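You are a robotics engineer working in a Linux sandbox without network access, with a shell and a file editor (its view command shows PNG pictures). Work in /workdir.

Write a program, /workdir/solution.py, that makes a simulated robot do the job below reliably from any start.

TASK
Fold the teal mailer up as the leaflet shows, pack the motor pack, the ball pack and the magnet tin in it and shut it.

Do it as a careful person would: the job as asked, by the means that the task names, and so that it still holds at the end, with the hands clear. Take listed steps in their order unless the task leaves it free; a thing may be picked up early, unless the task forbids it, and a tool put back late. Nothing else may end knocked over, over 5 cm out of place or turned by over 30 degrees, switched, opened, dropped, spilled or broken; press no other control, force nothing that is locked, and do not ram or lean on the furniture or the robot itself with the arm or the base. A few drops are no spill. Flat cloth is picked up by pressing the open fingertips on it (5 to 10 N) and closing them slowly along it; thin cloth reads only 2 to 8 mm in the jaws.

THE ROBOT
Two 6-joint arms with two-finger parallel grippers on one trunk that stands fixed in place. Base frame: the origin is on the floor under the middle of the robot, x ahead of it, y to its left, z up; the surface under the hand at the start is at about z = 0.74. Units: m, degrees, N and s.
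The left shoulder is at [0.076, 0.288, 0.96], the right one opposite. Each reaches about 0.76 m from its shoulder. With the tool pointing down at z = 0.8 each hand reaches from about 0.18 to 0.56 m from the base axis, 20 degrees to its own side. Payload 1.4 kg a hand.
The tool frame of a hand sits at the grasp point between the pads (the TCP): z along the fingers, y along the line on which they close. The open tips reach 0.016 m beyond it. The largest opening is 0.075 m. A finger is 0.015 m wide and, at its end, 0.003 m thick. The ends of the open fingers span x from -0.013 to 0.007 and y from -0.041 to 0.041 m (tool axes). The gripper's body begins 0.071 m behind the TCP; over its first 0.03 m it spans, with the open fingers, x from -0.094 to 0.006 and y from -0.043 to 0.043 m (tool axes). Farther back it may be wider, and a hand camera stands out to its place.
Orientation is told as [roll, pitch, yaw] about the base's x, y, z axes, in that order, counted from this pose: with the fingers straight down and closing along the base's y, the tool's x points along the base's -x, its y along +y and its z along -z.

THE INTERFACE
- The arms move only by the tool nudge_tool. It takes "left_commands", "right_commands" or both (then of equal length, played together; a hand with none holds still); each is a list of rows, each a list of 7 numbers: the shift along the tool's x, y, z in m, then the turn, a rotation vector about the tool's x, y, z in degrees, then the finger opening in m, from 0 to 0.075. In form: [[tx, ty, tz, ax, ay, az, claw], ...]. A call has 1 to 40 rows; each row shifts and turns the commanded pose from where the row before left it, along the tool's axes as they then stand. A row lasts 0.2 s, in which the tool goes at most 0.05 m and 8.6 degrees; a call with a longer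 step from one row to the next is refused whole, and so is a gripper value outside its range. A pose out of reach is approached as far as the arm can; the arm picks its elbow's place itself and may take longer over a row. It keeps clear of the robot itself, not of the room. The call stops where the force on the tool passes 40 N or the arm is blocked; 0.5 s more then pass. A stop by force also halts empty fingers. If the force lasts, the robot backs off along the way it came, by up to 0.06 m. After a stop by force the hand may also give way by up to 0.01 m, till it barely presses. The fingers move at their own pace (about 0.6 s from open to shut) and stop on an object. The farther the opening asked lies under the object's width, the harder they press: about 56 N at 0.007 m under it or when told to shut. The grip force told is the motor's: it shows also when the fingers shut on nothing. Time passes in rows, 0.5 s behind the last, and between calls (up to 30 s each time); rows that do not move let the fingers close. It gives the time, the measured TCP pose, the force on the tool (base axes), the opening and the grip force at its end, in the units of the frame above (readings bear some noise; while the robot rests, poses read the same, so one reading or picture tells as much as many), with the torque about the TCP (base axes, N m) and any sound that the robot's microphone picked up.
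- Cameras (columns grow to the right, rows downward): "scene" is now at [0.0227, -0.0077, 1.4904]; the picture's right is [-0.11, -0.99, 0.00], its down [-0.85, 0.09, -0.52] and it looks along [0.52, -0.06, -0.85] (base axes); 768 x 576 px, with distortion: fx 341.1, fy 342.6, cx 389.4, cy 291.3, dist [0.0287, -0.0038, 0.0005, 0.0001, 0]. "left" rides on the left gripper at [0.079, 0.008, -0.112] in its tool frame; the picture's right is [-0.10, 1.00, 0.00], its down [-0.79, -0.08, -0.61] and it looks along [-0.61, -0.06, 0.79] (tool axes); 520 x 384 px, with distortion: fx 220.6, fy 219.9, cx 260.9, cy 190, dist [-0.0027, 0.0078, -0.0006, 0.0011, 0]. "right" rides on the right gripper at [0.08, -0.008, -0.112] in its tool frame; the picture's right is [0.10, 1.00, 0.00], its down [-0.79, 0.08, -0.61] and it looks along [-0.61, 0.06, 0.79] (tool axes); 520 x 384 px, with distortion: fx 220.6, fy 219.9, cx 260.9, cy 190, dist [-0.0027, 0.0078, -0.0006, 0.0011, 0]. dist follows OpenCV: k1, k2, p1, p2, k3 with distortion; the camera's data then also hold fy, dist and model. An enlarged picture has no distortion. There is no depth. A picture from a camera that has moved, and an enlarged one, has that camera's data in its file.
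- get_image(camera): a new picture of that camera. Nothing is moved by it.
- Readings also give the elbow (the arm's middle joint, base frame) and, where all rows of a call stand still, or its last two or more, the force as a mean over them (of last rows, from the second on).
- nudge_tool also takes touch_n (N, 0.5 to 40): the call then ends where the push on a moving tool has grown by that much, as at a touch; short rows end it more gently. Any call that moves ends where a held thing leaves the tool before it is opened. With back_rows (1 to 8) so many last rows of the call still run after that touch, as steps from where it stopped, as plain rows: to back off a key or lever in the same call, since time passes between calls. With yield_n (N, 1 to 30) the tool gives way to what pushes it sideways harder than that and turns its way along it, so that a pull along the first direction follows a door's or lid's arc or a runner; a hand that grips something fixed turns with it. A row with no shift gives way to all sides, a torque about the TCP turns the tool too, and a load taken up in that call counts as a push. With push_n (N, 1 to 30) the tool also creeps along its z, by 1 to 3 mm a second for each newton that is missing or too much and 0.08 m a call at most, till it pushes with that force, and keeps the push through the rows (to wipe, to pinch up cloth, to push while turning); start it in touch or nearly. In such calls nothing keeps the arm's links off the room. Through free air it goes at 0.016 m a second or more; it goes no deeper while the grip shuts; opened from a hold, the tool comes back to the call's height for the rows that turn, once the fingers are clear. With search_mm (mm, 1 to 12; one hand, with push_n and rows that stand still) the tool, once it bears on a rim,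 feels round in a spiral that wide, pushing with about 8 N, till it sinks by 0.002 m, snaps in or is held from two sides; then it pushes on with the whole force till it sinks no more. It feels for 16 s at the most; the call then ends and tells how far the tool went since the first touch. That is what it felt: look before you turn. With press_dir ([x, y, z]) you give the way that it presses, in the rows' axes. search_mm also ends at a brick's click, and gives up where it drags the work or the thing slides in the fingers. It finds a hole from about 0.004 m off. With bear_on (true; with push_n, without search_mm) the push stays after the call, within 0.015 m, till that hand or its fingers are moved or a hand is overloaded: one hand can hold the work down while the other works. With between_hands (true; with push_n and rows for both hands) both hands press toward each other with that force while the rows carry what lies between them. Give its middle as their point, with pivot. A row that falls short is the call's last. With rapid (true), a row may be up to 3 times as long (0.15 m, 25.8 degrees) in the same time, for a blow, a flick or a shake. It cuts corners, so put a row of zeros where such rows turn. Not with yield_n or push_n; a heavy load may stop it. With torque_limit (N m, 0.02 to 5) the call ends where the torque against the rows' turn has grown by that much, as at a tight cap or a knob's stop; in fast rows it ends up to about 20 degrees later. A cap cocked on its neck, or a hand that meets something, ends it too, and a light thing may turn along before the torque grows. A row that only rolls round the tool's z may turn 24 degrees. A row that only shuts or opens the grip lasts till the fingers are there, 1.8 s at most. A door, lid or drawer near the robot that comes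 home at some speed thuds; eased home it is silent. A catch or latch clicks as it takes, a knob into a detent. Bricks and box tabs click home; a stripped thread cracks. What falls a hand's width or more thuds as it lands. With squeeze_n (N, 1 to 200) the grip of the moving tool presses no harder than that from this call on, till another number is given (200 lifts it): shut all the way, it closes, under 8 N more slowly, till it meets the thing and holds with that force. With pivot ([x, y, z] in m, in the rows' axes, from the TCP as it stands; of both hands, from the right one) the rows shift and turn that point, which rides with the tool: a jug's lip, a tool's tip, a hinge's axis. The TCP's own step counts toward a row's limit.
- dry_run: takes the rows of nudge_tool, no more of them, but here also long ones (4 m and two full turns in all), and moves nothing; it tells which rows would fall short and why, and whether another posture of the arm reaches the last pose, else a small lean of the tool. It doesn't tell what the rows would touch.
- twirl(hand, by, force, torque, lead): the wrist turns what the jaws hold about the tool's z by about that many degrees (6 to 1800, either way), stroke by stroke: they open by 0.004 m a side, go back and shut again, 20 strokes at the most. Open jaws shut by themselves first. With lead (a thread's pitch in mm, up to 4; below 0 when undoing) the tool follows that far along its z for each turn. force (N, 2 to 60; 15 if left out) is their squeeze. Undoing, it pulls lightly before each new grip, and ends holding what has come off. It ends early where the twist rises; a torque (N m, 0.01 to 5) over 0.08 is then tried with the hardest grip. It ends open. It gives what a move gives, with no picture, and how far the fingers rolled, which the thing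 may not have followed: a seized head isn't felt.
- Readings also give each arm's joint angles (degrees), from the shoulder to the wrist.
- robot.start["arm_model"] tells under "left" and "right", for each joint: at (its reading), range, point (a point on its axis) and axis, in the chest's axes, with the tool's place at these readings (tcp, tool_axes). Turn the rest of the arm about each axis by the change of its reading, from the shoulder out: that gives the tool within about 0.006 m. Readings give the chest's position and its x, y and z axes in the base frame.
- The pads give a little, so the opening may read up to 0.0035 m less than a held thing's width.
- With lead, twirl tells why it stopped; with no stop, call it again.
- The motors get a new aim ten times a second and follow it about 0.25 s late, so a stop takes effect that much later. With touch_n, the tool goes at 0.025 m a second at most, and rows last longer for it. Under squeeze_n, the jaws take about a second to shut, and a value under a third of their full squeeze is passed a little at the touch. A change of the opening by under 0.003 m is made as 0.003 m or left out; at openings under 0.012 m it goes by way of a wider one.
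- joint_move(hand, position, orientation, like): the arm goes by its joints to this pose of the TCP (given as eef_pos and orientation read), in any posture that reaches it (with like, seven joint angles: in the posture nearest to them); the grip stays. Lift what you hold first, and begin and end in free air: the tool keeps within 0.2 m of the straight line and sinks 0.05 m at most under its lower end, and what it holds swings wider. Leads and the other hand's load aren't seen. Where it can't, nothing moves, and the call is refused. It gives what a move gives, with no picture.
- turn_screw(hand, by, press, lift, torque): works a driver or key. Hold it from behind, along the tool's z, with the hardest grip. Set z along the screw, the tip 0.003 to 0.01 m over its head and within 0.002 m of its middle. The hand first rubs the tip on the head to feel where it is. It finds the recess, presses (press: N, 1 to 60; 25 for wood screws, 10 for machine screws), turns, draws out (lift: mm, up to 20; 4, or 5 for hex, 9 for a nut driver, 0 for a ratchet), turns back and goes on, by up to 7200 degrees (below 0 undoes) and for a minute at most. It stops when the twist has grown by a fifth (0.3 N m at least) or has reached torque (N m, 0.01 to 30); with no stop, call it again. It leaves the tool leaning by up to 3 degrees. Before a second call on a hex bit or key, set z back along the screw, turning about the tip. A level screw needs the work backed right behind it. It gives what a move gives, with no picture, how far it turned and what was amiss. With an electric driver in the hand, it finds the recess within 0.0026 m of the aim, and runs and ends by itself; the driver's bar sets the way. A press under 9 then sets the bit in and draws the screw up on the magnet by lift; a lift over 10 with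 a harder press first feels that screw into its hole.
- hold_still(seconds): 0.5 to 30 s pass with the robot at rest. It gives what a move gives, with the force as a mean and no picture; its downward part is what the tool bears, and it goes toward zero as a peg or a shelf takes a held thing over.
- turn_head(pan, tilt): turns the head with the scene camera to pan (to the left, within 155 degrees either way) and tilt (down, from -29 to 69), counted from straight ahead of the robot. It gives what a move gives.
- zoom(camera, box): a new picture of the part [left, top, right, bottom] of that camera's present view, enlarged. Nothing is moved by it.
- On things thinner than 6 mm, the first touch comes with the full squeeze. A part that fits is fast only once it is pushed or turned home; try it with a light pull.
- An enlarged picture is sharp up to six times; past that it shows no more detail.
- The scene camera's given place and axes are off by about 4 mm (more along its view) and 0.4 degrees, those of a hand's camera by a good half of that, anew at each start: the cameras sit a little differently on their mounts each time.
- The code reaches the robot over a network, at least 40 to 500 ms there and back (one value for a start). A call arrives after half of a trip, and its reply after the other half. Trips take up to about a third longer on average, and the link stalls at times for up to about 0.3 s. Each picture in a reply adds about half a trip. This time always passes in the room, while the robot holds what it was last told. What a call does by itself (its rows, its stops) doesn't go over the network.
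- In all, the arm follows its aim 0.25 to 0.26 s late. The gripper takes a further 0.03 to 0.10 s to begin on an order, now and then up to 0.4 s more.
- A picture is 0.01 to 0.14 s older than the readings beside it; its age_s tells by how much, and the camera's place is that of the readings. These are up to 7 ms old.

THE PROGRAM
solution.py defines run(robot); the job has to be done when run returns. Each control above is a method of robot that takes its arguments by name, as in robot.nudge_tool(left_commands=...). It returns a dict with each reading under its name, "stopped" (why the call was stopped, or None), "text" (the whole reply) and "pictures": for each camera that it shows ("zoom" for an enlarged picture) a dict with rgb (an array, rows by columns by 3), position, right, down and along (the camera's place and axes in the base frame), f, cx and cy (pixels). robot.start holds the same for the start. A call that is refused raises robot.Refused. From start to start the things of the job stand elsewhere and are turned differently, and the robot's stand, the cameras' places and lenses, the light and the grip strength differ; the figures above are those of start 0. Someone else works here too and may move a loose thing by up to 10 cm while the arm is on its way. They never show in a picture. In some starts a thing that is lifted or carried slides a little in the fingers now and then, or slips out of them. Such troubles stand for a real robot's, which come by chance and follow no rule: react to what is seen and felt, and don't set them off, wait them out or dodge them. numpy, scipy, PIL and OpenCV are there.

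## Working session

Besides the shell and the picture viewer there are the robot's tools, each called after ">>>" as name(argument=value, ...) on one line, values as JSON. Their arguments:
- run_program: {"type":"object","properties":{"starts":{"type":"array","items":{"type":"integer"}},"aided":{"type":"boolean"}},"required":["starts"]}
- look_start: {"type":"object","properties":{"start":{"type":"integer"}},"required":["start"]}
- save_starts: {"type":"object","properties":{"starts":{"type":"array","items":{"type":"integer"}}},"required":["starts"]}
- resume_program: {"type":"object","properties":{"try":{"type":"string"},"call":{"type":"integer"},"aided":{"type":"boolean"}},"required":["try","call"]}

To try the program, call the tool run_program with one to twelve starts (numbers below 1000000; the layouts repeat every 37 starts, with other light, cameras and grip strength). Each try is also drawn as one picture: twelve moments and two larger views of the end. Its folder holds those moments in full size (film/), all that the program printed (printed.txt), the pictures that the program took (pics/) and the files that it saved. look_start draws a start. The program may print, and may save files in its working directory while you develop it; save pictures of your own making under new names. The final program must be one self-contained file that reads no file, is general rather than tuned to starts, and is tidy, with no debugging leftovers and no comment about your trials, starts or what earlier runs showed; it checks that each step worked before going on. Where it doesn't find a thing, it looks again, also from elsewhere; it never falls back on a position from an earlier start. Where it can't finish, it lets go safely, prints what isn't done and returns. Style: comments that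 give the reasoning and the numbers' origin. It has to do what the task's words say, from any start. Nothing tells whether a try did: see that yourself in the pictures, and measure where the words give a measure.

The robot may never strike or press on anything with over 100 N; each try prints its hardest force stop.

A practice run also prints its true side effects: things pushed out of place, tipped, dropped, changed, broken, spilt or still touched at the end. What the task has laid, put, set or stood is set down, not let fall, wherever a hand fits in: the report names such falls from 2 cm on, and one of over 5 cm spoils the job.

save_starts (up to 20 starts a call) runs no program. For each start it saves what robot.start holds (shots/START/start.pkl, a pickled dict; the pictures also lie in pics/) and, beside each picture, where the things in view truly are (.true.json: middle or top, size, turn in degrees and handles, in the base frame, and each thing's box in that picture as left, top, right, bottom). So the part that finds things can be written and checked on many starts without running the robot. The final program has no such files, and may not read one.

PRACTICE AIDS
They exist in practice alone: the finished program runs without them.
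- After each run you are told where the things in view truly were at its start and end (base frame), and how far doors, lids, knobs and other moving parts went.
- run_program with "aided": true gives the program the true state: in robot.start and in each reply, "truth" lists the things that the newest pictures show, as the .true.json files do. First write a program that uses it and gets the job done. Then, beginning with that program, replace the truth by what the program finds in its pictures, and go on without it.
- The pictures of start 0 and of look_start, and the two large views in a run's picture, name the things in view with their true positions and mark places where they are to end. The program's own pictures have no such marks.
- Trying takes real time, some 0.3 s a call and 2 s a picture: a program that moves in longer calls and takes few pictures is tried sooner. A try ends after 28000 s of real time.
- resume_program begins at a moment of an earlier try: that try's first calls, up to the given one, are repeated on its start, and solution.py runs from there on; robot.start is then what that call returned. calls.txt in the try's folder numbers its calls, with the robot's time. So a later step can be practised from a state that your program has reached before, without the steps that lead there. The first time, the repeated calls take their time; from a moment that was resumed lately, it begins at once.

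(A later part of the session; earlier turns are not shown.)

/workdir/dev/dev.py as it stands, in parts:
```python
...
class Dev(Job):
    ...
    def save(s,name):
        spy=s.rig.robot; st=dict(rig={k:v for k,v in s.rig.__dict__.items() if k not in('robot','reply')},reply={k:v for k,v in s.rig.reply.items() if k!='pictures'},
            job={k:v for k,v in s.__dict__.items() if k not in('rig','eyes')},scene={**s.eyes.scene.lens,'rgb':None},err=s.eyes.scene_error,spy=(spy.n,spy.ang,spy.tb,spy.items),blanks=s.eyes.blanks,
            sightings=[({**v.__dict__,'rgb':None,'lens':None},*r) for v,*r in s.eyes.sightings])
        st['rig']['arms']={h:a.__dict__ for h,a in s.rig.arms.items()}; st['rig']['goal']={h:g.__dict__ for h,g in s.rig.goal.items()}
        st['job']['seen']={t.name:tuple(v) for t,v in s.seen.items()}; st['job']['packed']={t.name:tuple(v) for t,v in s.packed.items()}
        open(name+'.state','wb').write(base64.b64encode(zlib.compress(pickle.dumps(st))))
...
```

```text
truly, at the end (base frame, m): teal mailer middle [0.391, 0.003, 0.741], turned -90.0 degrees; ball pack middle [0.394, -0.05, 0.751], turned -179.0 degrees; teal mailer left wall top middle [0.391, 0.098, 0.805], turned to 81.9 degrees (shut 90.0, open 0.0); teal mailer right wall top middle [0.391, -0.093, 0.805], turned to 81.3 degrees (shut 90.0, open 0.0); teal mailer left outer wall middle [0.391, 0.101, 0.773], turned to 89.6 degrees (shut 90.0, open 0.0); teal mailer right outer wall middle [0.391, -0.096, 0.773], turned to 89.6 degrees (shut 90.0, open 0.0); teal mailer left front ear middle [0.361, 0.098, 0.772], turned to 89.5 degrees (shut 90.0, open 0.0); teal mailer left inner wall middle [0.391, 0.094, 0.774], turned to 97.4 degrees (shut 90.0, open 0.0); teal mailer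 right inner wall middle [0.391, -0.089, 0.775], turned to 97.9 degrees (shut 90.0, open 0.0); teal mailer right lid wing middle [0.392, -0.084, 0.779], turned to 90.0 degrees (shut 90.0, open 0.0); teal mailer right front ear middle [0.36, -0.093, 0.772], turned to 89.5 degrees (shut 90.0, open 0.0); teal mailer left lid wing middle [0.392, 0.088, 0.779], turned to 93.0 degrees (shut 90.0, open 0.0); teal mailer lid middle [0.391, 0.003, 0.802], turned to 91.3 degrees (shut 90.0, open 0.0); teal mailer front wall middle [0.337, 0.003, 0.773], turned to 89.2 degrees (shut 90.0, open 0.0); teal mailer tuck flap middle [0.34, 0.003, 0.772], turned to 88.3 degrees (shut 90.0, open 0.0); teal mailer back wall middle [0.444, 0.002, 0.773], turned to 91.2 degrees (shut 90.0, open 0.0)
truly, parts that move: teal mailer right front ear turns from 90 (shut) to 0 (open) degrees: -0 at the start, -38.8 to 151.7 on the way, 89.5 at the end; teal mailer right outer wall turns from 90 (shut) to 0 (open) degrees: -0 at the start, -0.1 to 90 on the way, 89.6 at the end; teal mailer right wall top turns from 90 (shut) to 0 (open) degrees: 0 at the start, -0.4 to 98.6 on the way, 81.3 at the end; teal mailer right inner wall turns from 90 (shut) to 0 (open) degrees: 0 at the start, 0 to 110.2 on the way, 97.9 at the end; teal mailer front wall turns from 90 (shut) to 0 (open) degrees: 0 at the start, -0.3 to 151 on the way, 89.2 at the end; teal mailer right back ear turns from 90 (shut) to 0 (open) degrees: 0 at the start, -57 to 145.9 on the way, 89.5 at the end; teal mailer left front ear turns from 90 (shut) to 0 (open) degrees: -0 at the start, -38.8 to 153 on the way, 89.5 at the end; teal mailer back wall turns from 90 (shut) to 0 (open) degrees: -0 at the start, -0 to 155.8 on the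 way, 91.2 at the end
Trying to pack the ball pack: stopped in row 5 (left hand): the held thing left the tool; the commanded pose is now the measured one
The mailer is folded, packed and shut.

start 78: the program ran to its end; ended at 802 s after 353 calls; force stops 0; side effects: none; picture: runs/086_start78/film.png
truly, at the start (base frame, m): teal mailer middle [0.412, -0.024, 0.741], turned -104.0 degrees; motor pack middle [0.461, 0.246, 0.749], turned 147.0 degrees; teal mailer inside top [0.416, -0.025, 0.743], turned -104.0 degrees; ball pack middle [0.581, 0.216, 0.748], turned -151.0 degrees; magnet tin middle [0.507, -0.452, 0.748], turned -129.0 degrees; teal mailer right front ear middle [0.302, -0.119, 0.741], turned to -0.0 degrees (shut 90.0, open 0.0); teal mailer right wall top middle [0.373, -0.184, 0.741], turned to 0.0 degrees (shut 90.0, open 0.0); teal mailer right inner wall middle [0.365, -0.217, 0.741], turned to 0.0 degrees (shut 90.0, open 0.0); teal mailer right outer wall middle [0.381, -0.15, 0.741], turned to -0.0 degrees (shut 90.0, open 0.0); teal mailer front wall middle [0.33, -0.004, 0.741], turned to 0.0 degrees (shut 90.0, open 0.0); teal mailer right back ear middle [0.466, -0.16, 0.741], turned to 0.0 degrees (shut 90.0, open 0.0); teal mailer back wall middle [0.495, -0.045, 0.741], turned to -0.0 degrees (shut 90.0, open 0.0); teal mailer right lid wing middle [0.551, -0.172, 0.741], turned to 0.0 degrees (shut 90.0, open 0.0); teal mailer left front ear middle [0.359, 0.111, 0.741], turned to -0.0 degrees (shut 90.0, open 0.0); teal mailer lid middle [0.577, -0.065, 0.741], turned to -0.0 degrees (shut 90.0, open 0.0); teal mailer left outer wall middle [0.443, 0.102, 0.741], turned to -0.0 degrees (shut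 90.0, open 0.0)
truly, at the end (base frame, m): teal mailer middle [0.388, 0.003, 0.741], turned -90.0 degrees; ball pack middle [0.386, -0.047, 0.751], turned 179.0 degrees; teal mailer right wall top middle [0.388, -0.092, 0.805], turned to 82.9 degrees (shut 90.0, open 0.0); teal mailer left wall top middle [0.388, 0.098, 0.805], turned to 82.7 degrees (shut 90.0, open 0.0); teal mailer right outer wall middle [0.388, -0.095, 0.773], turned to 89.6 degrees (shut 90.0, open 0.0); teal mailer left outer wall middle [0.388, 0.102, 0.773], turned to 89.6 degrees (shut 90.0, open 0.0); teal mailer right front ear middle [0.358, -0.092, 0.772], turned to 89.5 degrees (shut 90.0, open 0.0); teal mailer right lid wing middle [0.389, -0.084, 0.779], turned to 89.1 degrees (shut 90.0, open 0.0); teal mailer right inner wall middle [0.388, -0.088, 0.774], turned to 96.4 degrees (shut 90.0, open 0.0); teal mailer left inner wall middle [0.388, 0.094, 0.774], turned to 96.6 degrees (shut 90.0, open 0.0); teal mailer left front ear middle [0.357, 0.098, 0.772], turned to 89.5 degrees (shut 90.0, open 0.0); teal mailer left lid wing middle [0.389, 0.089, 0.779], turned to 91.7 degrees (shut 90.0, open 0.0); teal mailer lid middle [0.388, 0.003, 0.802], turned to 91.3 degrees (shut 90.0, open 0.0); teal mailer front wall middle [0.334, 0.003, 0.773], turned to 89.2 degrees (shut 90.0, open 0.0); teal mailer tuck flap middle [0.337, 0.003, 0.772], turned to 88.3 degrees (shut 90.0, open 0.0); teal mailer back wall middle [0.441, 0.003, 0.773], turned to 91.2 degrees (shut 90.0, open 0.0)
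truly, parts that move: teal mailer right front ear turns from 90 (shut) to 0 (open) degrees: -0 at the start, -35 to 149.8 on the way, 89.5 at the end; teal mailer right wall top turns from 90 (shut) to 0 (open) degrees: 0 at the start, -0.3 to 98.8 on the way, 82.9 at the end; teal mailer right inner wall turns from 90 (shut) to 0 (open) degrees: 0 at the start, 0 to 107.9 on the way, 96.4 at the end; teal mailer right outer wall turns from 90 (shut) to 0 (open) degrees: -0 at the start, -0 to 89.9 on the way, 89.6 at the end; teal mailer front wall turns from 90 (shut) to 0 (open) degrees: 0 at the start, -0.7 to 150.1 on the way, 89.2 at the end; teal mailer right back ear turns from 90 (shut) to 0 (open) degrees: 0 at the start, -54.1 to 145.9 on the way, 89.5 at the end; teal mailer back wall turns from 90 (shut) to 0 (open) degrees: -0 at the start, -0 to 154.9 on the way, 91.2 at the end; teal mailer right lid wing turns from 90 (shut) to 0 (open) degrees: 0 at the start, 0 to 148.9 on the way, 89.1 at the end
Trying to stand the back wall up: the mailer is not as it was expected
The mailer is folded, packed and shut.

start 79: the program ran to its end; ended at 731 s after 315 calls; force stops 0; side effects: none; picture: runs/086_start79/film.png
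truly, at the start (base frame, m): teal mailer middle [0.346, -0.131, 0.741], turned -116.0 degrees; motor pack middle [0.314, 0.3, 0.749], turned -179.0 degrees; teal mailer inside top [0.35, -0.133, 0.743], turned -116.0 degrees; ball pack middle [0.446, 0.282, 0.748], turned -17.0 degrees; magnet tin middle [0.37, -0.382, 0.748], turned -37.0 degrees; teal mailer right outer wall middle [0.29, -0.248, 0.741], turned to -0.0 degrees (shut 90.0, open 0.0); teal mailer right back ear middle [0.37, -0.275, 0.741], turned to 0.0 degrees (shut 90.0, open 0.0); teal mailer right wall top middle [0.274, -0.28, 0.741], turned to 0.0 degrees (shut 90.0, open 0.0); teal mailer left front ear middle [0.323, 0.012, 0.741], turned to -0.0 degrees (shut 90.0, open 0.0); teal mailer back wall middle [0.423, -0.169, 0.741], turned to -0.0 degrees (shut 90.0, open 0.0); teal mailer right front ear middle [0.219, -0.201, 0.741], turned to -0.0 degrees (shut 90.0, open 0.0); teal mailer right inner wall middle [0.259, -0.31, 0.741], turned to 0.0 degrees (shut 90.0, open 0.0); teal mailer left inner wall middle [0.433, 0.048, 0.741], turned to 0.0 degrees (shut 90.0, open 0.0); teal mailer left wall top middle [0.419, 0.017, 0.741], turned to 0.0 degrees (shut 90.0, open 0.0); teal mailer front wall middle [0.27, -0.094, 0.741], turned to 0.0 degrees (shut 90.0, open 0.0); teal mailer left outer wall middle [0.403, -0.014, 0.741], turned to -0.0 degrees (shut 90.0, open 0.0)
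truly, at the end (base frame, m): teal mailer middle [0.385, 0.001, 0.741], turned -90.0 degrees; ball pack middle [0.385, -0.049, 0.751], turned 0.0 degrees; teal mailer left wall top middle [0.385, 0.096, 0.805], turned to 80.8 degrees (shut 90.0, open 0.0); teal mailer right wall top middle [0.386, -0.094, 0.805], turned to 80.8 degrees (shut 90.0, open 0.0); teal mailer left outer wall middle [0.385, 0.1, 0.773], turned to 89.6 degrees (shut 90.0, open 0.0); teal mailer right outer wall middle [0.386, -0.097, 0.773], turned to 89.6 degrees (shut 90.0, open 0.0); teal mailer left front ear middle [0.355, 0.096, 0.772], turned to 89.5 degrees (shut 90.0, open 0.0); teal mailer right front ear middle [0.355, -0.094, 0.772], turned to 89.5 degrees (shut 90.0, open 0.0); teal mailer left inner wall middle [0.385, 0.092, 0.775], turned to 98.5 degrees (shut 90.0, open 0.0); teal mailer right inner wall middle [0.386, -0.09, 0.775], turned to 98.4 degrees (shut 90.0, open 0.0); teal mailer right lid wing middle [0.387, -0.086, 0.779], turned to 89.7 degrees (shut 90.0, open 0.0); teal mailer left lid wing middle [0.386, 0.088, 0.779], turned to 91.2 degrees (shut 90.0, open 0.0); teal mailer lid middle [0.386, 0.001, 0.802], turned to 91.3 degrees (shut 90.0, open 0.0); teal mailer front wall middle [0.331, 0.001, 0.773], turned to 89.2 degrees (shut 90.0, open 0.0); teal mailer tuck flap middle [0.334, 0.001, 0.772], turned to 88.3 degrees (shut 90.0, open 0.0); teal mailer back wall middle [0.439, 0.001, 0.773], turned to 91.2 degrees (shut 90.0, open 0.0)
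truly, parts that move: teal mailer right outer wall turns from 90 (shut) to 0 (open) degrees: -0 at the start, -0.1 to 90.3 on the way, 89.6 at the end; teal mailer right back ear turns from 90 (shut) to 0 (open) degrees: 0 at the start, -41.1 to 146.4 on the way, 89.5 at the end; teal mailer right wall top turns from 90 (shut) to 0 (open) degrees: 0 at the start, -0.3 to 99.1 on the way, 80.8 at the end; teal mailer left front ear turns from 90 (shut) to 0 (open) degrees: -0 at the start, -29.7 to 153.4 on the way, 89.5 at the end; teal mailer back wall turns from 90 (shut) to 0 (open) degrees: -0 at the start, -0 to 151.4 on the way, 91.2 at the end; teal mailer right front ear turns from 90 (shut) to 0 (open) degrees: -0 at the start, -29.7 to 151.5 on the way, 89.5 at the end; teal mailer right inner wall turns from 90 (shut) to 0 (open) degrees: 0 at the start, 0 to 111.2 on the way, 98.4 at the end; teal mailer left inner wall turns from 90 (shut) to 0 (open) degrees: 0 at the start, 0 to 109.7 on the way, 98.5 at the end
The mailer is folded, packed and shut.

start 82: the program ran to its end; ended at 799 s after 296 calls; force stops 0; side effects: none; picture: runs/086_start82/film.png
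truly, at the start (base frame, m): teal mailer middle [0.471, -0.128, 0.741], turned -61.0 degrees; motor pack middle [0.368, 0.263, 0.749], turned 98.0 degrees; teal mailer inside top [0.474, -0.126, 0.743], turned -61.0 degrees; ball pack middle [0.5, 0.264, 0.748], turned 3.0 degrees; magnet tin middle [0.457, -0.38, 0.748], turned 27.0 degrees; teal mailer left inner wall middle [0.373, 0.046, 0.741], turned to 0.0 degrees (shut 90.0, open 0.0); teal mailer front wall middle [0.397, -0.17, 0.741], turned to 0.0 degrees (shut 90.0, open 0.0); teal mailer left wall top middle [0.39, 0.016, 0.741], turned to 0.0 degrees (shut 90.0, open 0.0); teal mailer left outer wall middle [0.407, -0.015, 0.741], turned to -0.0 degrees (shut 90.0, open 0.0); teal mailer left front ear middle [0.339, -0.066, 0.741], turned to -0.0 degrees (shut 90.0, open 0.0); teal mailer right front ear middle [0.456, -0.273, 0.741], turned to -0.0 degrees (shut 90.0, open 0.0); teal mailer left back ear middle [0.486, 0.017, 0.741], turned to 0.0 degrees (shut 90.0, open 0.0); teal mailer right outer wall middle [0.535, -0.241, 0.741], turned to -0.0 degrees (shut 90.0, open 0.0); teal mailer right wall top middle [0.552, -0.272, 0.741], turned to 0.0 degrees (shut 90.0, open 0.0); teal mailer back wall middle [0.545, -0.086, 0.741], turned to -0.0 degrees (shut 90.0, open 0.0); teal mailer left lid wing middle [0.565, 0.051, 0.741], turned to 0.0 degrees (shut 90.0, open 0.0)
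truly, at the end (base frame, m): teal mailer middle [0.378, 0.002, 0.741], turned -90.0 degrees; ball pack middle [0.377, -0.05, 0.751], turned 0.0 degrees; teal mailer left wall top middle [0.377, 0.097, 0.805], turned to 81.8 degrees (shut 90.0, open 0.0); teal mailer right wall top middle [0.378, -0.093, 0.805], turned to 81.8 degrees (shut 90.0, open 0.0); teal mailer left outer wall middle [0.377, 0.101, 0.773], turned to 89.6 degrees (shut 90.0, open 0.0); teal mailer right outer wall middle [0.378, -0.096, 0.773], turned to 89.6 degrees (shut 90.0, open 0.0); teal mailer left inner wall middle [0.377, 0.093, 0.775], turned to 97.5 degrees (shut 90.0, open 0.0); teal mailer left front ear middle [0.347, 0.097, 0.772], turned to 89.5 degrees (shut 90.0, open 0.0); teal mailer right front ear middle [0.348, -0.093, 0.772], turned to 89.5 degrees (shut 90.0, open 0.0); teal mailer left lid wing middle [0.379, 0.088, 0.779], turned to 91.6 degrees (shut 90.0, open 0.0); teal mailer right inner wall middle [0.378, -0.089, 0.775], turned to 97.5 degrees (shut 90.0, open 0.0); teal mailer right lid wing middle [0.379, -0.085, 0.779], turned to 89.1 degrees (shut 90.0, open 0.0); teal mailer lid middle [0.378, 0.002, 0.802], turned to 91.3 degrees (shut 90.0, open 0.0); teal mailer front wall middle [0.323, 0.002, 0.773], turned to 89.2 degrees (shut 90.0, open 0.0); teal mailer tuck flap middle [0.326, 0.002, 0.772], turned to 88.3 degrees (shut 90.0, open 0.0); teal mailer back wall middle [0.431, 0.002, 0.773], turned to 91.2 degrees (shut 90.0, open 0.0)
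truly, parts that move: teal mailer left inner wall turns from 90 (shut) to 0 (open) degrees: 0 at the start, 0 to 108.7 on the way, 97.5 at the end; teal mailer front wall turns from 90 (shut) to 0 (open) degrees: 0 at the start, 0 to 151.7 on the way, 89.2 at the end; teal mailer left wall top turns from 90 (shut) to 0 (open) degrees: 0 at the start, -0.8 to 98 on the way, 81.8 at the end; teal mailer left outer wall turns from 90 (shut) to 0 (open) degrees: -0 at the start, -0.1 to 89.9 on the way, 89.6 at the end; teal mailer left front ear turns from 90 (shut) to 0 (open) degrees: -0 at the start, -41.8 to 149.1 on the way, 89.5 at the end; teal mailer right front ear turns from 90 (shut) to 0 (open) degrees: -0 at the start, -41.8 to 146.2 on the way, 89.5 at the end; teal mailer left back ear turns from 90 (shut) to 0 (open) degrees: 0 at the start, -40.2 to 150.3 on the way, 89.5 at the end; teal mailer right outer wall turns from 90 (shut) to 0 (open) degrees: -0 at the start, -0 to 89.8 on the way, 89.6 at the end
The mailer is folded, packed and shut.

start 84: the program ran to its end; ended at 832 s after 307 calls; force stops 0; side effects: none; picture: runs/086_start84/film.png
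truly, at the start (base frame, m): teal mailer middle [0.465, -0.09, 0.741], turned -69.0 degrees; motor pack middle [0.436, 0.247, 0.749], turned 51.0 degrees; teal mailer inside top [0.468, -0.088, 0.743], turned -69.0 degrees; ball pack middle [0.539, 0.246, 0.748], turned -30.0 degrees; magnet tin middle [0.491, -0.409, 0.748], turned -66.0 degrees; teal mailer front wall middle [0.385, -0.121, 0.741], turned to 0.0 degrees (shut 90.0, open 0.0); teal mailer left inner wall middle [0.392, 0.096, 0.741], turned to 0.0 degrees (shut 90.0, open 0.0); teal mailer left wall top middle [0.404, 0.064, 0.741], turned to 0.0 degrees (shut 90.0, open 0.0); teal mailer right front ear middle [0.43, -0.231, 0.741], turned to -0.0 degrees (shut 90.0, open 0.0); teal mailer left front ear middle [0.343, -0.01, 0.741], turned to -0.0 degrees (shut 90.0, open 0.0); teal mailer left outer wall middle [0.417, 0.031, 0.741], turned to -0.0 degrees (shut 90.0, open 0.0); teal mailer right outer wall middle [0.512, -0.211, 0.741], turned to -0.0 degrees (shut 90.0, open 0.0); teal mailer right wall top middle [0.525, -0.243, 0.741], turned to 0.0 degrees (shut 90.0, open 0.0); teal mailer left back ear middle [0.5, 0.052, 0.741], turned to 0.0 degrees (shut 90.0, open 0.0); teal mailer right inner wall middle [0.538, -0.275, 0.741], turned to 0.0 degrees (shut 90.0, open 0.0); teal mailer back wall middle [0.544, -0.058, 0.741], turned to -0.0 degrees (shut 90.0, open 0.0)
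truly, at the end (base frame, m): teal mailer middle [0.375, 0.0, 0.741], turned -91.0 degrees; ball pack middle [0.374, -0.05, 0.751], turned 0.0 degrees; magnet tin middle [0.373, 0.002, 0.751], turned -66.0 degrees; teal mailer right wall top middle [0.375, -0.095, 0.805], turned to 81.6 degrees (shut 90.0, open 0.0); teal mailer left wall top middle [0.376, 0.096, 0.805], turned to 81.3 degrees (shut 90.0, open 0.0); teal mailer right outer wall middle [0.374, -0.098, 0.773], turned to 89.6 degrees (shut 90.0, open 0.0); teal mailer right inner wall middle [0.375, -0.091, 0.775], turned to 97.7 degrees (shut 90.0, open 0.0); teal mailer right front ear middle [0.344, -0.094, 0.772], turned to 89.5 degrees (shut 90.0, open 0.0); teal mailer left outer wall middle [0.376, 0.099, 0.773], turned to 89.6 degrees (shut 90.0, open 0.0); teal mailer right lid wing middle [0.376, -0.086, 0.779], turned to 91.1 degrees (shut 90.0, open 0.0); teal mailer left front ear middle [0.346, 0.096, 0.772], turned to 89.5 degrees (shut 90.0, open 0.0); teal mailer left lid wing middle [0.377, 0.088, 0.779], turned to 89.1 degrees (shut 90.0, open 0.0); teal mailer left inner wall middle [0.376, 0.092, 0.775], turned to 97.9 degrees (shut 90.0, open 0.0); teal mailer lid middle [0.376, 0.0, 0.802], turned to 91.3 degrees (shut 90.0, open 0.0); teal mailer front wall middle [0.321, 0.001, 0.773], turned to 89.2 degrees (shut 90.0, open 0.0); teal mailer tuck flap middle [0.324, 0.001, 0.772], turned to 88.3 degrees (shut 90.0, open 0.0)
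truly, parts that move: teal mailer front wall turns from 90 (shut) to 0 (open) degrees: 0 at the start, -1.3 to 151.7 on the way, 89.2 at the end; teal mailer left inner wall turns from 90 (shut) to 0 (open) degrees: 0 at the start, 0 to 110.8 on the way, 97.9 at the end; teal mailer left wall top turns from 90 (shut) to 0 (open) degrees: 0 at the start, -0.7 to 98.6 on the way, 81.3 at the end; teal mailer right front ear turns from 90 (shut) to 0 (open) degrees: -0 at the start, -41.4 to 152.6 on the way, 89.5 at the end; teal mailer left front ear turns from 90 (shut) to 0 (open) degrees: -0 at the start, -41.4 to 153.9 on the way, 89.5 at the end; teal mailer left outer wall turns from 90 (shut) to 0 (open) degrees: -0 at the start, -0.3 to 90.2 on the way, 89.6 at the end; teal mailer right outer wall turns from 90 (shut) to 0 (open) degrees: -0 at the start, -0.1 to 90.4 on the way, 89.6 at the end; teal mailer right wall top turns from 90 (shut) to 0 (open) degrees: 0 at the start, -0.5 to 98.8 on the way, 81.6 at the end
The mailer is folded, packed and shut.

start 85: the program ran to its end; ended at 744 s after 321 calls; force stops 0; side effects: none; picture: runs/086_start85/film.png
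truly, at the start (base frame, m): teal mailer middle [0.454, -0.161, 0.741], turned -97.0 degrees; motor pack middle [0.444, 0.244, 0.749], turned -64.0 degrees; teal mailer inside top [0.458, -0.162, 0.743], turned -97.0 degrees; ball pack middle [0.583, 0.295, 0.748], turned 151.0 degrees; magnet tin middle [0.511, -0.415, 0.748], turned -178.0 degrees; teal mailer right front ear middle [0.357, -0.269, 0.741], turned to -0.0 degrees (shut 90.0, open 0.0); teal mailer front wall middle [0.369, -0.151, 0.741], turned to 0.0 degrees (shut 90.0, open 0.0); teal mailer right outer wall middle [0.439, -0.29, 0.741], turned to -0.0 degrees (shut 90.0, open 0.0); teal mailer right wall top middle [0.435, -0.325, 0.741], turned to 0.0 degrees (shut 90.0, open 0.0); teal mailer right inner wall middle [0.431, -0.359, 0.741], turned to 0.0 degrees (shut 90.0, open 0.0); teal mailer left front ear middle [0.384, -0.033, 0.741], turned to -0.0 degrees (shut 90.0, open 0.0); teal mailer right back ear middle [0.524, -0.289, 0.741], turned to 0.0 degrees (shut 90.0, open 0.0); teal mailer back wall middle [0.539, -0.171, 0.741], turned to -0.0 degrees (shut 90.0, open 0.0); teal mailer left outer wall middle [0.469, -0.032, 0.741], turned to -0.0 degrees (shut 90.0, open 0.0); teal mailer left wall top middle [0.473, 0.003, 0.741], turned to 0.0 degrees (shut 90.0, open 0.0); teal mailer left back ear middle [0.551, -0.053, 0.741], turned to 0.0 degrees (shut 90.0, open 0.0)
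truly, at the end (base frame, m): teal mailer middle [0.395, 0.002, 0.741], turned -90.0 degrees; ball pack middle [0.396, -0.046, 0.751], turned 180.0 degrees; teal mailer right wall top middle [0.395, -0.094, 0.805], turned to 81.2 degrees (shut 90.0, open 0.0); teal mailer left wall top middle [0.395, 0.097, 0.805], turned to 81.1 degrees (shut 90.0, open 0.0); teal mailer right outer wall middle [0.395, -0.097, 0.773], turned to 89.6 degrees (shut 90.0, open 0.0); teal mailer left outer wall middle [0.395, 0.1, 0.773], turned to 89.6 degrees (shut 90.0, open 0.0); teal mailer right inner wall middle [0.395, -0.09, 0.775], turned to 98.1 degrees (shut 90.0, open 0.0); teal mailer right front ear middle [0.365, -0.093, 0.772], turned to 89.5 degrees (shut 90.0, open 0.0); teal mailer right lid wing middle [0.396, -0.085, 0.779], turned to 91.3 degrees (shut 90.0, open 0.0); teal mailer left front ear middle [0.365, 0.097, 0.772], turned to 89.5 degrees (shut 90.0, open 0.0); teal mailer left inner wall middle [0.395, 0.093, 0.775], turned to 98.1 degrees (shut 90.0, open 0.0); teal mailer left lid wing middle [0.396, 0.089, 0.779], turned to 90.0 degrees (shut 90.0, open 0.0); teal mailer lid middle [0.396, 0.002, 0.802], turned to 91.3 degrees (shut 90.0, open 0.0); teal mailer front wall middle [0.341, 0.002, 0.773], turned to 89.2 degrees (shut 90.0, open 0.0); teal mailer tuck flap middle [0.344, 0.002, 0.772], turned to 88.3 degrees (shut 90.0, open 0.0); teal mailer back wall middle [0.449, 0.002, 0.773], turned to 91.2 degrees (shut 90.0, open 0.0)
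truly, parts that move: teal mailer right front ear turns from 90 (shut) to 0 (open) degrees: -0 at the start, -38.2 to 146.3 on the way, 89.5 at the end; teal mailer front wall turns from 90 (shut) to 0 (open) degrees: 0 at the start, -0.9 to 150.9 on the way, 89.2 at the end; teal mailer right outer wall turns from 90 (shut) to 0 (open) degrees: -0 at the start, -0.1 to 89.9 on the way, 89.6 at the end; teal mailer right wall top turns from 90 (shut) to 0 (open) degrees: 0 at the start, -0.3 to 98.4 on the way, 81.2 at the end; teal mailer right inner wall turns from 90 (shut) to 0 (open) degrees: 0 at the start, -0.1 to 108.9 on the way, 98.1 at the end; teal mailer left front ear turns from 90 (shut) to 0 (open) degrees: -0 at the start, -38.2 to 147.6 on the way, 89.5 at the end; teal mailer right back ear turns from 90 (shut) to 0 (open) degrees: 0 at the start, -44.5 to 147.8 on the way, 89.5 at the end; teal mailer back wall turns from 90 (shut) to 0 (open) degrees: -0 at the start, -0 to 152.3 on the way, 91.2 at the end
Trying to clear the table: the motor pack is not where it was
The mailer is folded, packed and shut.

start 87: the program ran to its end; ended at 739 s after 314 calls; force stops 0; side effects: none; picture: runs/086_start87/film.png
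truly, at the start (base frame, m): teal mailer middle [0.477, 0.069, 0.741], turned -51.0 degrees; motor pack middle [0.439, 0.361, 0.749], turned 13.0 degrees; teal mailer inside top [0.481, 0.071, 0.743], turned -51.0 degrees; ball pack middle [0.541, 0.446, 0.748], turned -173.0 degrees; magnet tin middle [0.505, -0.257, 0.748], turned 171.0 degrees; teal mailer front wall middle [0.411, 0.016, 0.741], turned to 0.0 degrees (shut 90.0, open 0.0); teal mailer left front ear middle [0.338, 0.109, 0.741], turned to -0.0 degrees (shut 90.0, open 0.0); teal mailer left inner wall middle [0.353, 0.224, 0.741], turned to 0.0 degrees (shut 90.0, open 0.0); teal mailer left wall top middle [0.374, 0.198, 0.741], turned to 0.0 degrees (shut 90.0, open 0.0); teal mailer left outer wall middle [0.396, 0.171, 0.741], turned to -0.0 degrees (shut 90.0, open 0.0); teal mailer right front ear middle [0.486, -0.076, 0.741], turned to -0.0 degrees (shut 90.0, open 0.0); teal mailer left back ear middle [0.469, 0.214, 0.741], turned to 0.0 degrees (shut 90.0, open 0.0); teal mailer left lid wing middle [0.541, 0.261, 0.741], turned to 0.0 degrees (shut 90.0, open 0.0); teal mailer right outer wall middle [0.559, -0.033, 0.741], turned to -0.0 degrees (shut 90.0, open 0.0); teal mailer back wall middle [0.544, 0.123, 0.741], turned to -0.0 degrees (shut 90.0, open 0.0); teal mailer right wall top middle [0.58, -0.06, 0.741], turned to 0.0 degrees (shut 90.0, open 0.0)
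truly, at the end (base frame, m): teal mailer middle [0.388, 0.0, 0.741], turned -90.0 degrees; ball pack middle [0.385, -0.048, 0.751], turned 180.0 degrees; teal mailer right wall top middle [0.388, -0.095, 0.805], turned to 82.5 degrees (shut 90.0, open 0.0); teal mailer left wall top middle [0.388, 0.095, 0.805], turned to 82.1 degrees (shut 90.0, open 0.0); teal mailer right outer wall middle [0.388, -0.098, 0.773], turned to 89.6 degrees (shut 90.0, open 0.0); teal mailer right inner wall middle [0.388, -0.091, 0.774], turned to 96.8 degrees (shut 90.0, open 0.0); teal mailer right front ear middle [0.358, -0.095, 0.772], turned to 89.5 degrees (shut 90.0, open 0.0); teal mailer right lid wing middle [0.389, -0.087, 0.779], turned to 90.1 degrees (shut 90.0, open 0.0); teal mailer left outer wall middle [0.388, 0.099, 0.773], turned to 89.6 degrees (shut 90.0, open 0.0); teal mailer left front ear middle [0.357, 0.095, 0.772], turned to 89.5 degrees (shut 90.0, open 0.0); teal mailer left inner wall middle [0.388, 0.092, 0.774], turned to 97.2 degrees (shut 90.0, open 0.0); teal mailer left lid wing middle [0.389, 0.087, 0.779], turned to 89.5 degrees (shut 90.0, open 0.0); teal mailer lid middle [0.388, 0.0, 0.802], turned to 91.3 degrees (shut 90.0, open 0.0); teal mailer front wall middle [0.334, 0.0, 0.773], turned to 89.2 degrees (shut 90.0, open 0.0); teal mailer tuck flap middle [0.337, 0.0, 0.772], turned to 88.3 degrees (shut 90.0, open 0.0); teal mailer back wall middle [0.441, 0.0, 0.773], turned to 91.2 degrees (shut 90.0, open 0.0)
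truly, parts that move: teal mailer front wall turns from 90 (shut) to 0 (open) degrees: 0 at the start, -2.7 to 148.9 on the way, 89.2 at the end; teal mailer left front ear turns from 90 (shut) to 0 (open) degrees: -0 at the start, -29.5 to 148.9 on the way, 89.5 at the end; teal mailer left inner wall turns from 90 (shut) to 0 (open) degrees: 0 at the start, 0 to 108.8 on the way, 97.2 at the end; teal mailer left wall top turns from 90 (shut) to 0 (open) degrees: 0 at the start, -0.8 to 98 on the way, 82.1 at the end; teal mailer left outer wall turns from 90 (shut) to 0 (open) degrees: -0 at the start, -0.4 to 89.9 on the way, 89.6 at the end; teal mailer right front ear turns from 90 (shut) to 0 (open) degrees: -0 at the start, -29.5 to 149.4 on the way, 89.5 at the end; teal mailer left back ear turns from 90 (shut) to 0 (open) degrees: 0 at the start, -46.6 to 144.3 on the way, 89.5 at the end; teal mailer left lid wing turns from 90 (shut) to 0 (open) degrees: 0 at the start, 0 to 150.7 on the way, 89.5 at the end
The mailer is folded, packed and shut.

start 88: the program ran to its end; ended at 770 s after 328 calls; force stops 0; side effects: none; picture: runs/086_start88/film.png
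truly, at the start (base frame, m): teal mailer middle [0.439, -0.084, 0.741], turned -82.0 degrees; motor pack middle [0.442, 0.228, 0.749], turned 168.0 degrees; teal mailer inside top [0.443, -0.083, 0.743], turned -82.0 degrees; ball pack middle [0.576, 0.269, 0.748], turned -80.0 degrees; magnet tin middle [0.48, -0.382, 0.748], turned -168.0 degrees; teal mailer front wall middle [0.355, -0.096, 0.741], turned to 0.0 degrees (shut 90.0, open 0.0); teal mailer right front ear middle [0.372, -0.213, 0.741], turned to -0.0 degrees (shut 90.0, open 0.0); teal mailer right outer wall middle [0.457, -0.213, 0.741], turned to -0.0 degrees (shut 90.0, open 0.0); teal mailer left inner wall middle [0.412, 0.113, 0.741], turned to 0.0 degrees (shut 90.0, open 0.0); teal mailer right wall top middle [0.462, -0.247, 0.741], turned to 0.0 degrees (shut 90.0, open 0.0); teal mailer left front ear middle [0.34, 0.022, 0.741], turned to -0.0 degrees (shut 90.0, open 0.0); teal mailer left wall top middle [0.417, 0.079, 0.741], turned to 0.0 degrees (shut 90.0, open 0.0); teal mailer right inner wall middle [0.467, -0.281, 0.741], turned to 0.0 degrees (shut 90.0, open 0.0); teal mailer left outer wall middle [0.421, 0.045, 0.741], turned to -0.0 degrees (shut 90.0, open 0.0); teal mailer right back ear middle [0.539, -0.19, 0.741], turned to 0.0 degrees (shut 90.0, open 0.0); teal mailer back wall middle [0.524, -0.072, 0.741], turned to -0.0 degrees (shut 90.0, open 0.0)
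truly, at the end (base frame, m): teal mailer middle [0.394, 0.003, 0.741], turned -90.0 degrees; ball pack middle [0.394, -0.047, 0.751], turned 0.0 degrees; magnet tin middle [0.393, 0.003, 0.751], turned -164.0 degrees; teal mailer right wall top middle [0.394, -0.092, 0.805], turned to 82.8 degrees (shut 90.0, open 0.0); teal mailer left wall top middle [0.393, 0.098, 0.805], turned to 82.8 degrees (shut 90.0, open 0.0); teal mailer right outer wall middle [0.394, -0.096, 0.773], turned to 89.6 degrees (shut 90.0, open 0.0); teal mailer left outer wall middle [0.393, 0.101, 0.773], turned to 89.6 degrees (shut 90.0, open 0.0); teal mailer left front ear middle [0.362, 0.098, 0.772], turned to 89.5 degrees (shut 90.0, open 0.0); teal mailer right front ear middle [0.363, -0.092, 0.772], turned to 89.5 degrees (shut 90.0, open 0.0); teal mailer right inner wall middle [0.394, -0.089, 0.774], turned to 96.5 degrees (shut 90.0, open 0.0); teal mailer right lid wing middle [0.395, -0.084, 0.779], turned to 90.1 degrees (shut 90.0, open 0.0); teal mailer left inner wall middle [0.393, 0.094, 0.774], turned to 96.5 degrees (shut 90.0, open 0.0); teal mailer left lid wing middle [0.394, 0.09, 0.779], turned to 89.3 degrees (shut 90.0, open 0.0); teal mailer right back ear middle [0.424, -0.092, 0.771], turned to 89.5 degrees (shut 90.0, open 0.0); teal mailer lid middle [0.394, 0.003, 0.802], turned to 91.3 degrees (shut 90.0, open 0.0); teal mailer front wall middle [0.339, 0.003, 0.773], turned to 89.2 degrees (shut 90.0, open 0.0)
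truly, parts that move: teal mailer front wall turns from 90 (shut) to 0 (open) degrees: 0 at the start, -3.5 to 151.4 on the way, 89.2 at the end; teal mailer right front ear turns from 90 (shut) to 0 (open) degrees: -0 at the start, -40.2 to 149.9 on the way, 89.5 at the end; teal mailer right outer wall turns from 90 (shut) to 0 (open) degrees: -0 at the start, -0.1 to 90.3 on the way, 89.6 at the end; teal mailer left inner wall turns from 90 (shut) to 0 (open) degrees: 0 at the start, 0 to 104.1 on the way, 96.5 at the end; teal mailer right wall top turns from 90 (shut) to 0 (open) degrees: 0 at the start, -0.4 to 98.9 on the way, 82.8 at the end; teal mailer left front ear turns from 90 (shut) to 0 (open) degrees: -0 at the start, -40.2 to 151.1 on the way, 89.5 at the end; teal mailer left wall top turns from 90 (shut) to 0 (open) degrees: 0 at the start, -0.7 to 98.8 on the way, 82.8 at the end; teal mailer right inner wall turns from 90 (shut) to 0 (open) degrees: 0 at the start, 0 to 103.3 on the way, 96.5 at the end
Trying to pack the ball pack: stopped in row 14 (left hand): the held thing left the tool; the commanded pose is now the measured one
Trying to pack the magnet tin: the magnet tin is not where it was
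The mailer is folded, packed and shut.

start 58: the program ran to its end; ended at 755 s after 300 calls; force stops 0; side effects: none; picture: runs/086_start58/film.png
truly, at the start (base frame, m): teal mailer middle [0.408, 0.069, 0.741], turned -73.0 degrees; motor pack middle [0.412, 0.386, 0.749], turned 56.0 degrees; teal mailer inside top [0.412, 0.07, 0.743], turned -73.0 degrees; ball pack middle [0.491, 0.453, 0.748], turned -103.0 degrees; magnet tin middle [0.452, -0.236, 0.748], turned 59.0 degrees; teal mailer left inner wall middle [0.35, 0.259, 0.741], turned to 0.0 degrees (shut 90.0, open 0.0); teal mailer left wall top middle [0.36, 0.226, 0.741], turned to 0.0 degrees (shut 90.0, open 0.0); teal mailer left outer wall middle [0.37, 0.193, 0.741], turned to -0.0 degrees (shut 90.0, open 0.0); teal mailer right front ear middle [0.362, -0.069, 0.741], turned to -0.0 degrees (shut 90.0, open 0.0); teal mailer left front ear middle [0.293, 0.158, 0.741], turned to -0.0 degrees (shut 90.0, open 0.0); teal mailer front wall middle [0.326, 0.044, 0.741], turned to 0.0 degrees (shut 90.0, open 0.0); teal mailer left back ear middle [0.454, 0.207, 0.741], turned to 0.0 degrees (shut 90.0, open 0.0); teal mailer right outer wall middle [0.445, -0.056, 0.741], turned to -0.0 degrees (shut 90.0, open 0.0); teal mailer right wall top middle [0.456, -0.089, 0.741], turned to 0.0 degrees (shut 90.0, open 0.0); teal mailer right inner wall middle [0.465, -0.122, 0.741], turned to 0.0 degrees (shut 90.0, open 0.0); teal mailer left lid wing middle [0.538, 0.223, 0.741], turned to 0.0 degrees (shut 90.0, open 0.0)
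truly, at the end (base frame, m): teal mailer middle [0.385, 0.001, 0.741], turned -90.0 degrees; ball pack middle [0.385, -0.048, 0.751], turned -180.0 degrees; teal mailer right wall top middle [0.386, -0.094, 0.805], turned to 82.7 degrees (shut 90.0, open 0.0); teal mailer left wall top middle [0.385, 0.096, 0.805], turned to 81.5 degrees (shut 90.0, open 0.0); teal mailer right outer wall middle [0.386, -0.098, 0.773], turned to 89.6 degrees (shut 90.0, open 0.0); teal mailer left outer wall middle [0.385, 0.1, 0.773], turned to 89.6 degrees (shut 90.0, open 0.0); teal mailer right inner wall middle [0.386, -0.09, 0.774], turned to 96.6 degrees (shut 90.0, open 0.0); teal mailer right front ear middle [0.355, -0.094, 0.772], turned to 89.5 degrees (shut 90.0, open 0.0); teal mailer right lid wing middle [0.387, -0.086, 0.779], turned to 90.8 degrees (shut 90.0, open 0.0); teal mailer left inner wall middle [0.385, 0.092, 0.775], turned to 97.8 degrees (shut 90.0, open 0.0); teal mailer left front ear middle [0.355, 0.096, 0.772], turned to 89.5 degrees (shut 90.0, open 0.0); teal mailer left lid wing middle [0.386, 0.088, 0.779], turned to 90.8 degrees (shut 90.0, open 0.0); teal mailer lid middle [0.386, 0.001, 0.802], turned to 91.4 degrees (shut 90.0, open 0.0); teal mailer front wall middle [0.331, 0.001, 0.773], turned to 89.2 degrees (shut 90.0, open 0.0); teal mailer tuck flap middle [0.334, 0.001, 0.772], turned to 88.2 degrees (shut 90.0, open 0.0); teal mailer back wall middle [0.439, 0.001, 0.773], turned to 91.2 degrees (shut 90.0, open 0.0)
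truly, parts that move: teal mailer left inner wall turns from 90 (shut) to 0 (open) degrees: 0 at the start, 0 to 111.4 on the way, 97.8 at the end; teal mailer left wall top turns from 90 (shut) to 0 (open) degrees: 0 at the start, -0.7 to 98.2 on the way, 81.5 at the end; teal mailer left outer wall turns from 90 (shut) to 0 (open) degrees: -0 at the start, -0.1 to 90 on the way, 89.6 at the end; teal mailer right front ear turns from 90 (shut) to 0 (open) degrees: -0 at the start, -36.4 to 151.9 on the way, 89.5 at the end; teal mailer left front ear turns from 90 (shut) to 0 (open) degrees: -0 at the start, -36.4 to 146.9 on the way, 89.5 at the end; teal mailer front wall turns from 90 (shut) to 0 (open) degrees: 0 at the start, -0.5 to 150.4 on the way, 89.2 at the end; teal mailer left back ear turns from 90 (shut) to 0 (open) degrees: 0 at the start, -47.8 to 146.4 on the way, 89.5 at the end; teal mailer right outer wall turns from 90 (shut) to 0 (open) degrees: -0 at the start, -0.1 to 90 on the way, 89.6 at the end
The mailer is folded, packed and shut.

start 59: the program ran to its end; ended at 698 s after 296 calls; force stops 0; side effects: none; picture: runs/086_start59/film.png
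truly, at the start (base frame, m): teal mailer middle [0.473, 0.078, 0.741], turned -68.0 degrees; motor pack middle [0.465, 0.315, 0.749], turned 78.0 degrees; teal mailer inside top [0.476, 0.08, 0.743], turned -68.0 degrees; ball pack middle [0.529, 0.404, 0.748], turned 4.0 degrees; magnet tin middle [0.491, -0.351, 0.748], turned 116.0 degrees; teal mailer left wall top middle [0.411, 0.231, 0.741], turned to 0.0 degrees (shut 90.0, open 0.0); teal mailer left front ear middle [0.35, 0.157, 0.741], turned to -0.0 degrees (shut 90.0, open 0.0); teal mailer left inner wall middle [0.399, 0.263, 0.741], turned to 0.0 degrees (shut 90.0, open 0.0); teal mailer left outer wall middle [0.424, 0.199, 0.741], turned to -0.0 degrees (shut 90.0, open 0.0); teal mailer right front ear middle [0.439, -0.063, 0.741], turned to -0.0 degrees (shut 90.0, open 0.0); teal mailer left back ear middle [0.507, 0.22, 0.741], turned to 0.0 degrees (shut 90.0, open 0.0); teal mailer front wall middle [0.393, 0.047, 0.741], turned to 0.0 degrees (shut 90.0, open 0.0); teal mailer right outer wall middle [0.521, -0.042, 0.741], turned to -0.0 degrees (shut 90.0, open 0.0); teal mailer right wall top middle [0.534, -0.075, 0.741], turned to 0.0 degrees (shut 90.0, open 0.0); teal mailer back wall middle [0.552, 0.11, 0.741], turned to -0.0 degrees (shut 90.0, open 0.0); teal mailer right inner wall middle [0.546, -0.107, 0.741], turned to 0.0 degrees (shut 90.0, open 0.0)
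truly, at the end (base frame, m): teal mailer middle [0.388, 0.004, 0.741], turned -89.0 degrees; ball pack middle [0.388, -0.046, 0.751], turned 0.0 degrees; teal mailer right wall top middle [0.389, -0.092, 0.805], turned to 81.3 degrees (shut 90.0, open 0.0); teal mailer left wall top middle [0.387, 0.099, 0.805], turned to 81.9 degrees (shut 90.0, open 0.0); teal mailer right outer wall middle [0.39, -0.095, 0.773], turned to 89.6 degrees (shut 90.0, open 0.0); teal mailer left outer wall middle [0.387, 0.102, 0.773], turned to 89.6 degrees (shut 90.0, open 0.0); teal mailer right inner wall middle [0.389, -0.088, 0.775], turned to 98.0 degrees (shut 90.0, open 0.0); teal mailer right front ear middle [0.359, -0.092, 0.772], turned to 89.5 degrees (shut 90.0, open 0.0); teal mailer right lid wing middle [0.391, -0.084, 0.779], turned to 89.1 degrees (shut 90.0, open 0.0); teal mailer left inner wall middle [0.387, 0.095, 0.774], turned to 97.4 degrees (shut 90.0, open 0.0); teal mailer left front ear middle [0.356, 0.098, 0.772], turned to 89.5 degrees (shut 90.0, open 0.0); teal mailer left lid wing middle [0.388, 0.09, 0.779], turned to 91.3 degrees (shut 90.0, open 0.0); teal mailer lid middle [0.388, 0.004, 0.802], turned to 91.4 degrees (shut 90.0, open 0.0); teal mailer front wall middle [0.334, 0.003, 0.773], turned to 89.3 degrees (shut 90.0, open 0.0); teal mailer tuck flap middle [0.337, 0.003, 0.772], turned to 88.2 degrees (shut 90.0, open 0.0); teal mailer back wall middle [0.441, 0.004, 0.773], turned to 91.1 degrees (shut 90.0, open 0.0)
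truly, parts that move: teal mailer left wall top turns from 90 (shut) to 0 (open) degrees: 0 at the start, -0.9 to 98.2 on the way, 81.9 at the end; teal mailer left front ear turns from 90 (shut) to 0 (open) degrees: -0 at the start, -37.8 to 150.2 on the way, 89.5 at the end; teal mailer left inner wall turns from 90 (shut) to 0 (open) degrees: 0 at the start, 0 to 110.7 on the way, 97.4 at the end; teal mailer left outer wall turns from 90 (shut) to 0 (open) degrees: -0 at the start, -0.1 to 90 on the way, 89.6 at the end; teal mailer right front ear turns from 90 (shut) to 0 (open) degrees: -0 at the start, -37.8 to 150 on the way, 89.5 at the end; teal mailer left back ear turns from 90 (shut) to 0 (open) degrees: 0 at the start, -59.9 to 148.3 on the way, 89.5 at the end; teal mailer front wall turns from 90 (shut) to 0 (open) degrees: 0 at the start, -1.4 to 150.8 on the way, 89.3 at the end; teal mailer right outer wall turns from 90 (shut) to 0 (open) degrees: -0 at the start, -0 to 89.8 on the way, 89.6 at the end
The mailer is folded, packed and shut.
```

```bash
cd /workdir; cat > dev/ends.py <<'EOF'
# montage: for each try, the scene picture after packing and the last close-up
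import sys,glob,json,os,numpy as np
from PIL import Image,ImageDraw
ds=sorted(glob.glob('/workdir/runs/%s_start*'%sys.argv[1]),key=lambda d:int(d.split('start')[1]))
W,H=256,192; m=Image.new('RGB',(W*6,H*((len(ds)+2)//3)))
for i,d in enumerate(ds):
    fs=sorted(glob.glob(d+'/pics/*.png')); k=max(j for j,f in enumerate(fs) if f.endswith('scene.png'))
    for c,f in enumerate((fs[k-1] if fs[k-1].endswith('zoom.png') else fs[k+3],fs[-1])):
        im=Image.open(f).convert('RGB').resize((W,H),Image.LANCZOS); ImageDraw.Draw(im).text((3,3),d.split('start')[1],fill=(255,0,255)); m.paste(im,(W*(2*(i%3)+c),H*(i//3)))
m.save('/tmp/c.png')
EOF
python3 dev/ends.py 086; ls runs/086_start78/pics | grep png | tr '\n' ' '; sed -n 60,125p runs/086_start78/calls.txt | awk '{printf "%s:%s:%s ",$1,$2,substr($4,1,4)}'
```

```text
000_left.png 000_right.png 000_scene.png 003_scene.png 004_zoom.png 007_left.png 008_right.png 012_left.png 013_right.png 016_left.png 017_right.png 021_left.png 022_right.png 025_left.png 027_right.png 031_left.png 032_right.png 036_left.png 037_right.png 039_scene.png 040_zoom.png 041_scene.png 042_scene.png 043_zoom.png 044_zoom.png 045_zoom.png 047_left.png 058_scene.png 059_zoom.png 060_zoom.png 061_zoom.png 069_scene.png 070_zoom.png 078_scene.png 079_zoom.png 083_zoom.png 092_zoom.png 096_zoom.png 107_zoom.png 121_zoom.png 131_scene.png 132_zoom.png 133_scene.png 134_zoom.png 135_zoom.png 136_zoom.png 146_zoom.png 149_zoom.png 154_zoom.png 159_zoom.png 164_zoom.png 169_zoom.png 174_zoom.png 178_zoom.png 183_zoom.png 188_zoom.png 193_zoom.png 201_zoom.png 207_zoom.png 210_zoom.png 214_zoom.png 228_zoom.png 233_zoom.png 237_zoom.png 250_zoom.png 256_zoom.png 257_scene.png 258_zoom.png 259_zoom.png 260_zoom.png 262_left.png 269_zoom.png 270_scene.png 271_zoom.png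 272_zoom.png 273_zoom.png 274_zoom.png 278_zoom.png 284_zoom.png 285_scene.png 286_zoom.png 287_zoom.png 288_zoom.png 290_left.png 298_scene.png 299_zoom.png 300_zoom.png 301_zoom.png 302_zoom.png 306_zoom.png 312_zoom.png 313_scene.png 314_zoom.png 315_zoom.png 316_zoom.png 318_left.png 325_zoom.png 326_scene.png 327_zoom.png 328_zoom.png 329_zoom.png 331_right.png 338_zoom.png 339_scene.png 340_zoom.png 341_zoom.png 342_zoom.png 343_zoom.png 347_zoom.png 351_zoom.png 358_zoom.png 362_zoom.png 366_zoom.png 376_zoom.png 381_zoom.png 393_zoom.png 60:73.6:zoom 61:78.5:nudg 62:79.6:nudg 63:80.5:nudg 64:82.6:nudg 65:85.1:nudg 66:85.3:get_ 67:85.7:zoom 68:91.4:nudg 69:92.9:nudg 70:93.0:zoom 71:98.2:nudg 72:103.5:nudg 73:117.2:hold 74:120.5:nudg 75:122.9:nudg 76:123.1:zoom 77:126.4:nudg 78:129.1:nudg 79:129.2:zoom 80:134.4:nudg 81:139.9:nudg 82:152.6:hold 83:156.3:nudg 84:157.3:nudg 85:158.6:nudg 86:161.3:nudg 87:161.4:zoom 88:167.6:nudg 89:169.1:nudg 90:177.8:nudg 91:179.0:nudg 92:183.6:hold 93:187.3:nudg 94:190.2:nudg 95:202.9:hold 96:209.9:nudg 97:212.4:nudg 98:212.6:zoom 99:214.7:nudg 100:216.2:nudg 101:217.1:nudg 102:218.5:nudg 103:221.0:nudg 104:222.9:nudg 105:223.8:join 106:224.7:join 107:224.8:get_ 108:225.2:zoom 109:231.8:get_ 110:232.0:zoom 111:232.3:zoom 112:232.7:zoom 113:237.2:nudg 114:238.7:nudg 115:244.6:nudg 116:247.5:nudg 117:260.2:hold 118:264.1:nudg 119:266.4:nudg 120:266.6:zoom 121:269.8:nudg 122:272.3:nudg 123:272.4:zoom 124:277.6:nudg 125:278.7:nudg 
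```

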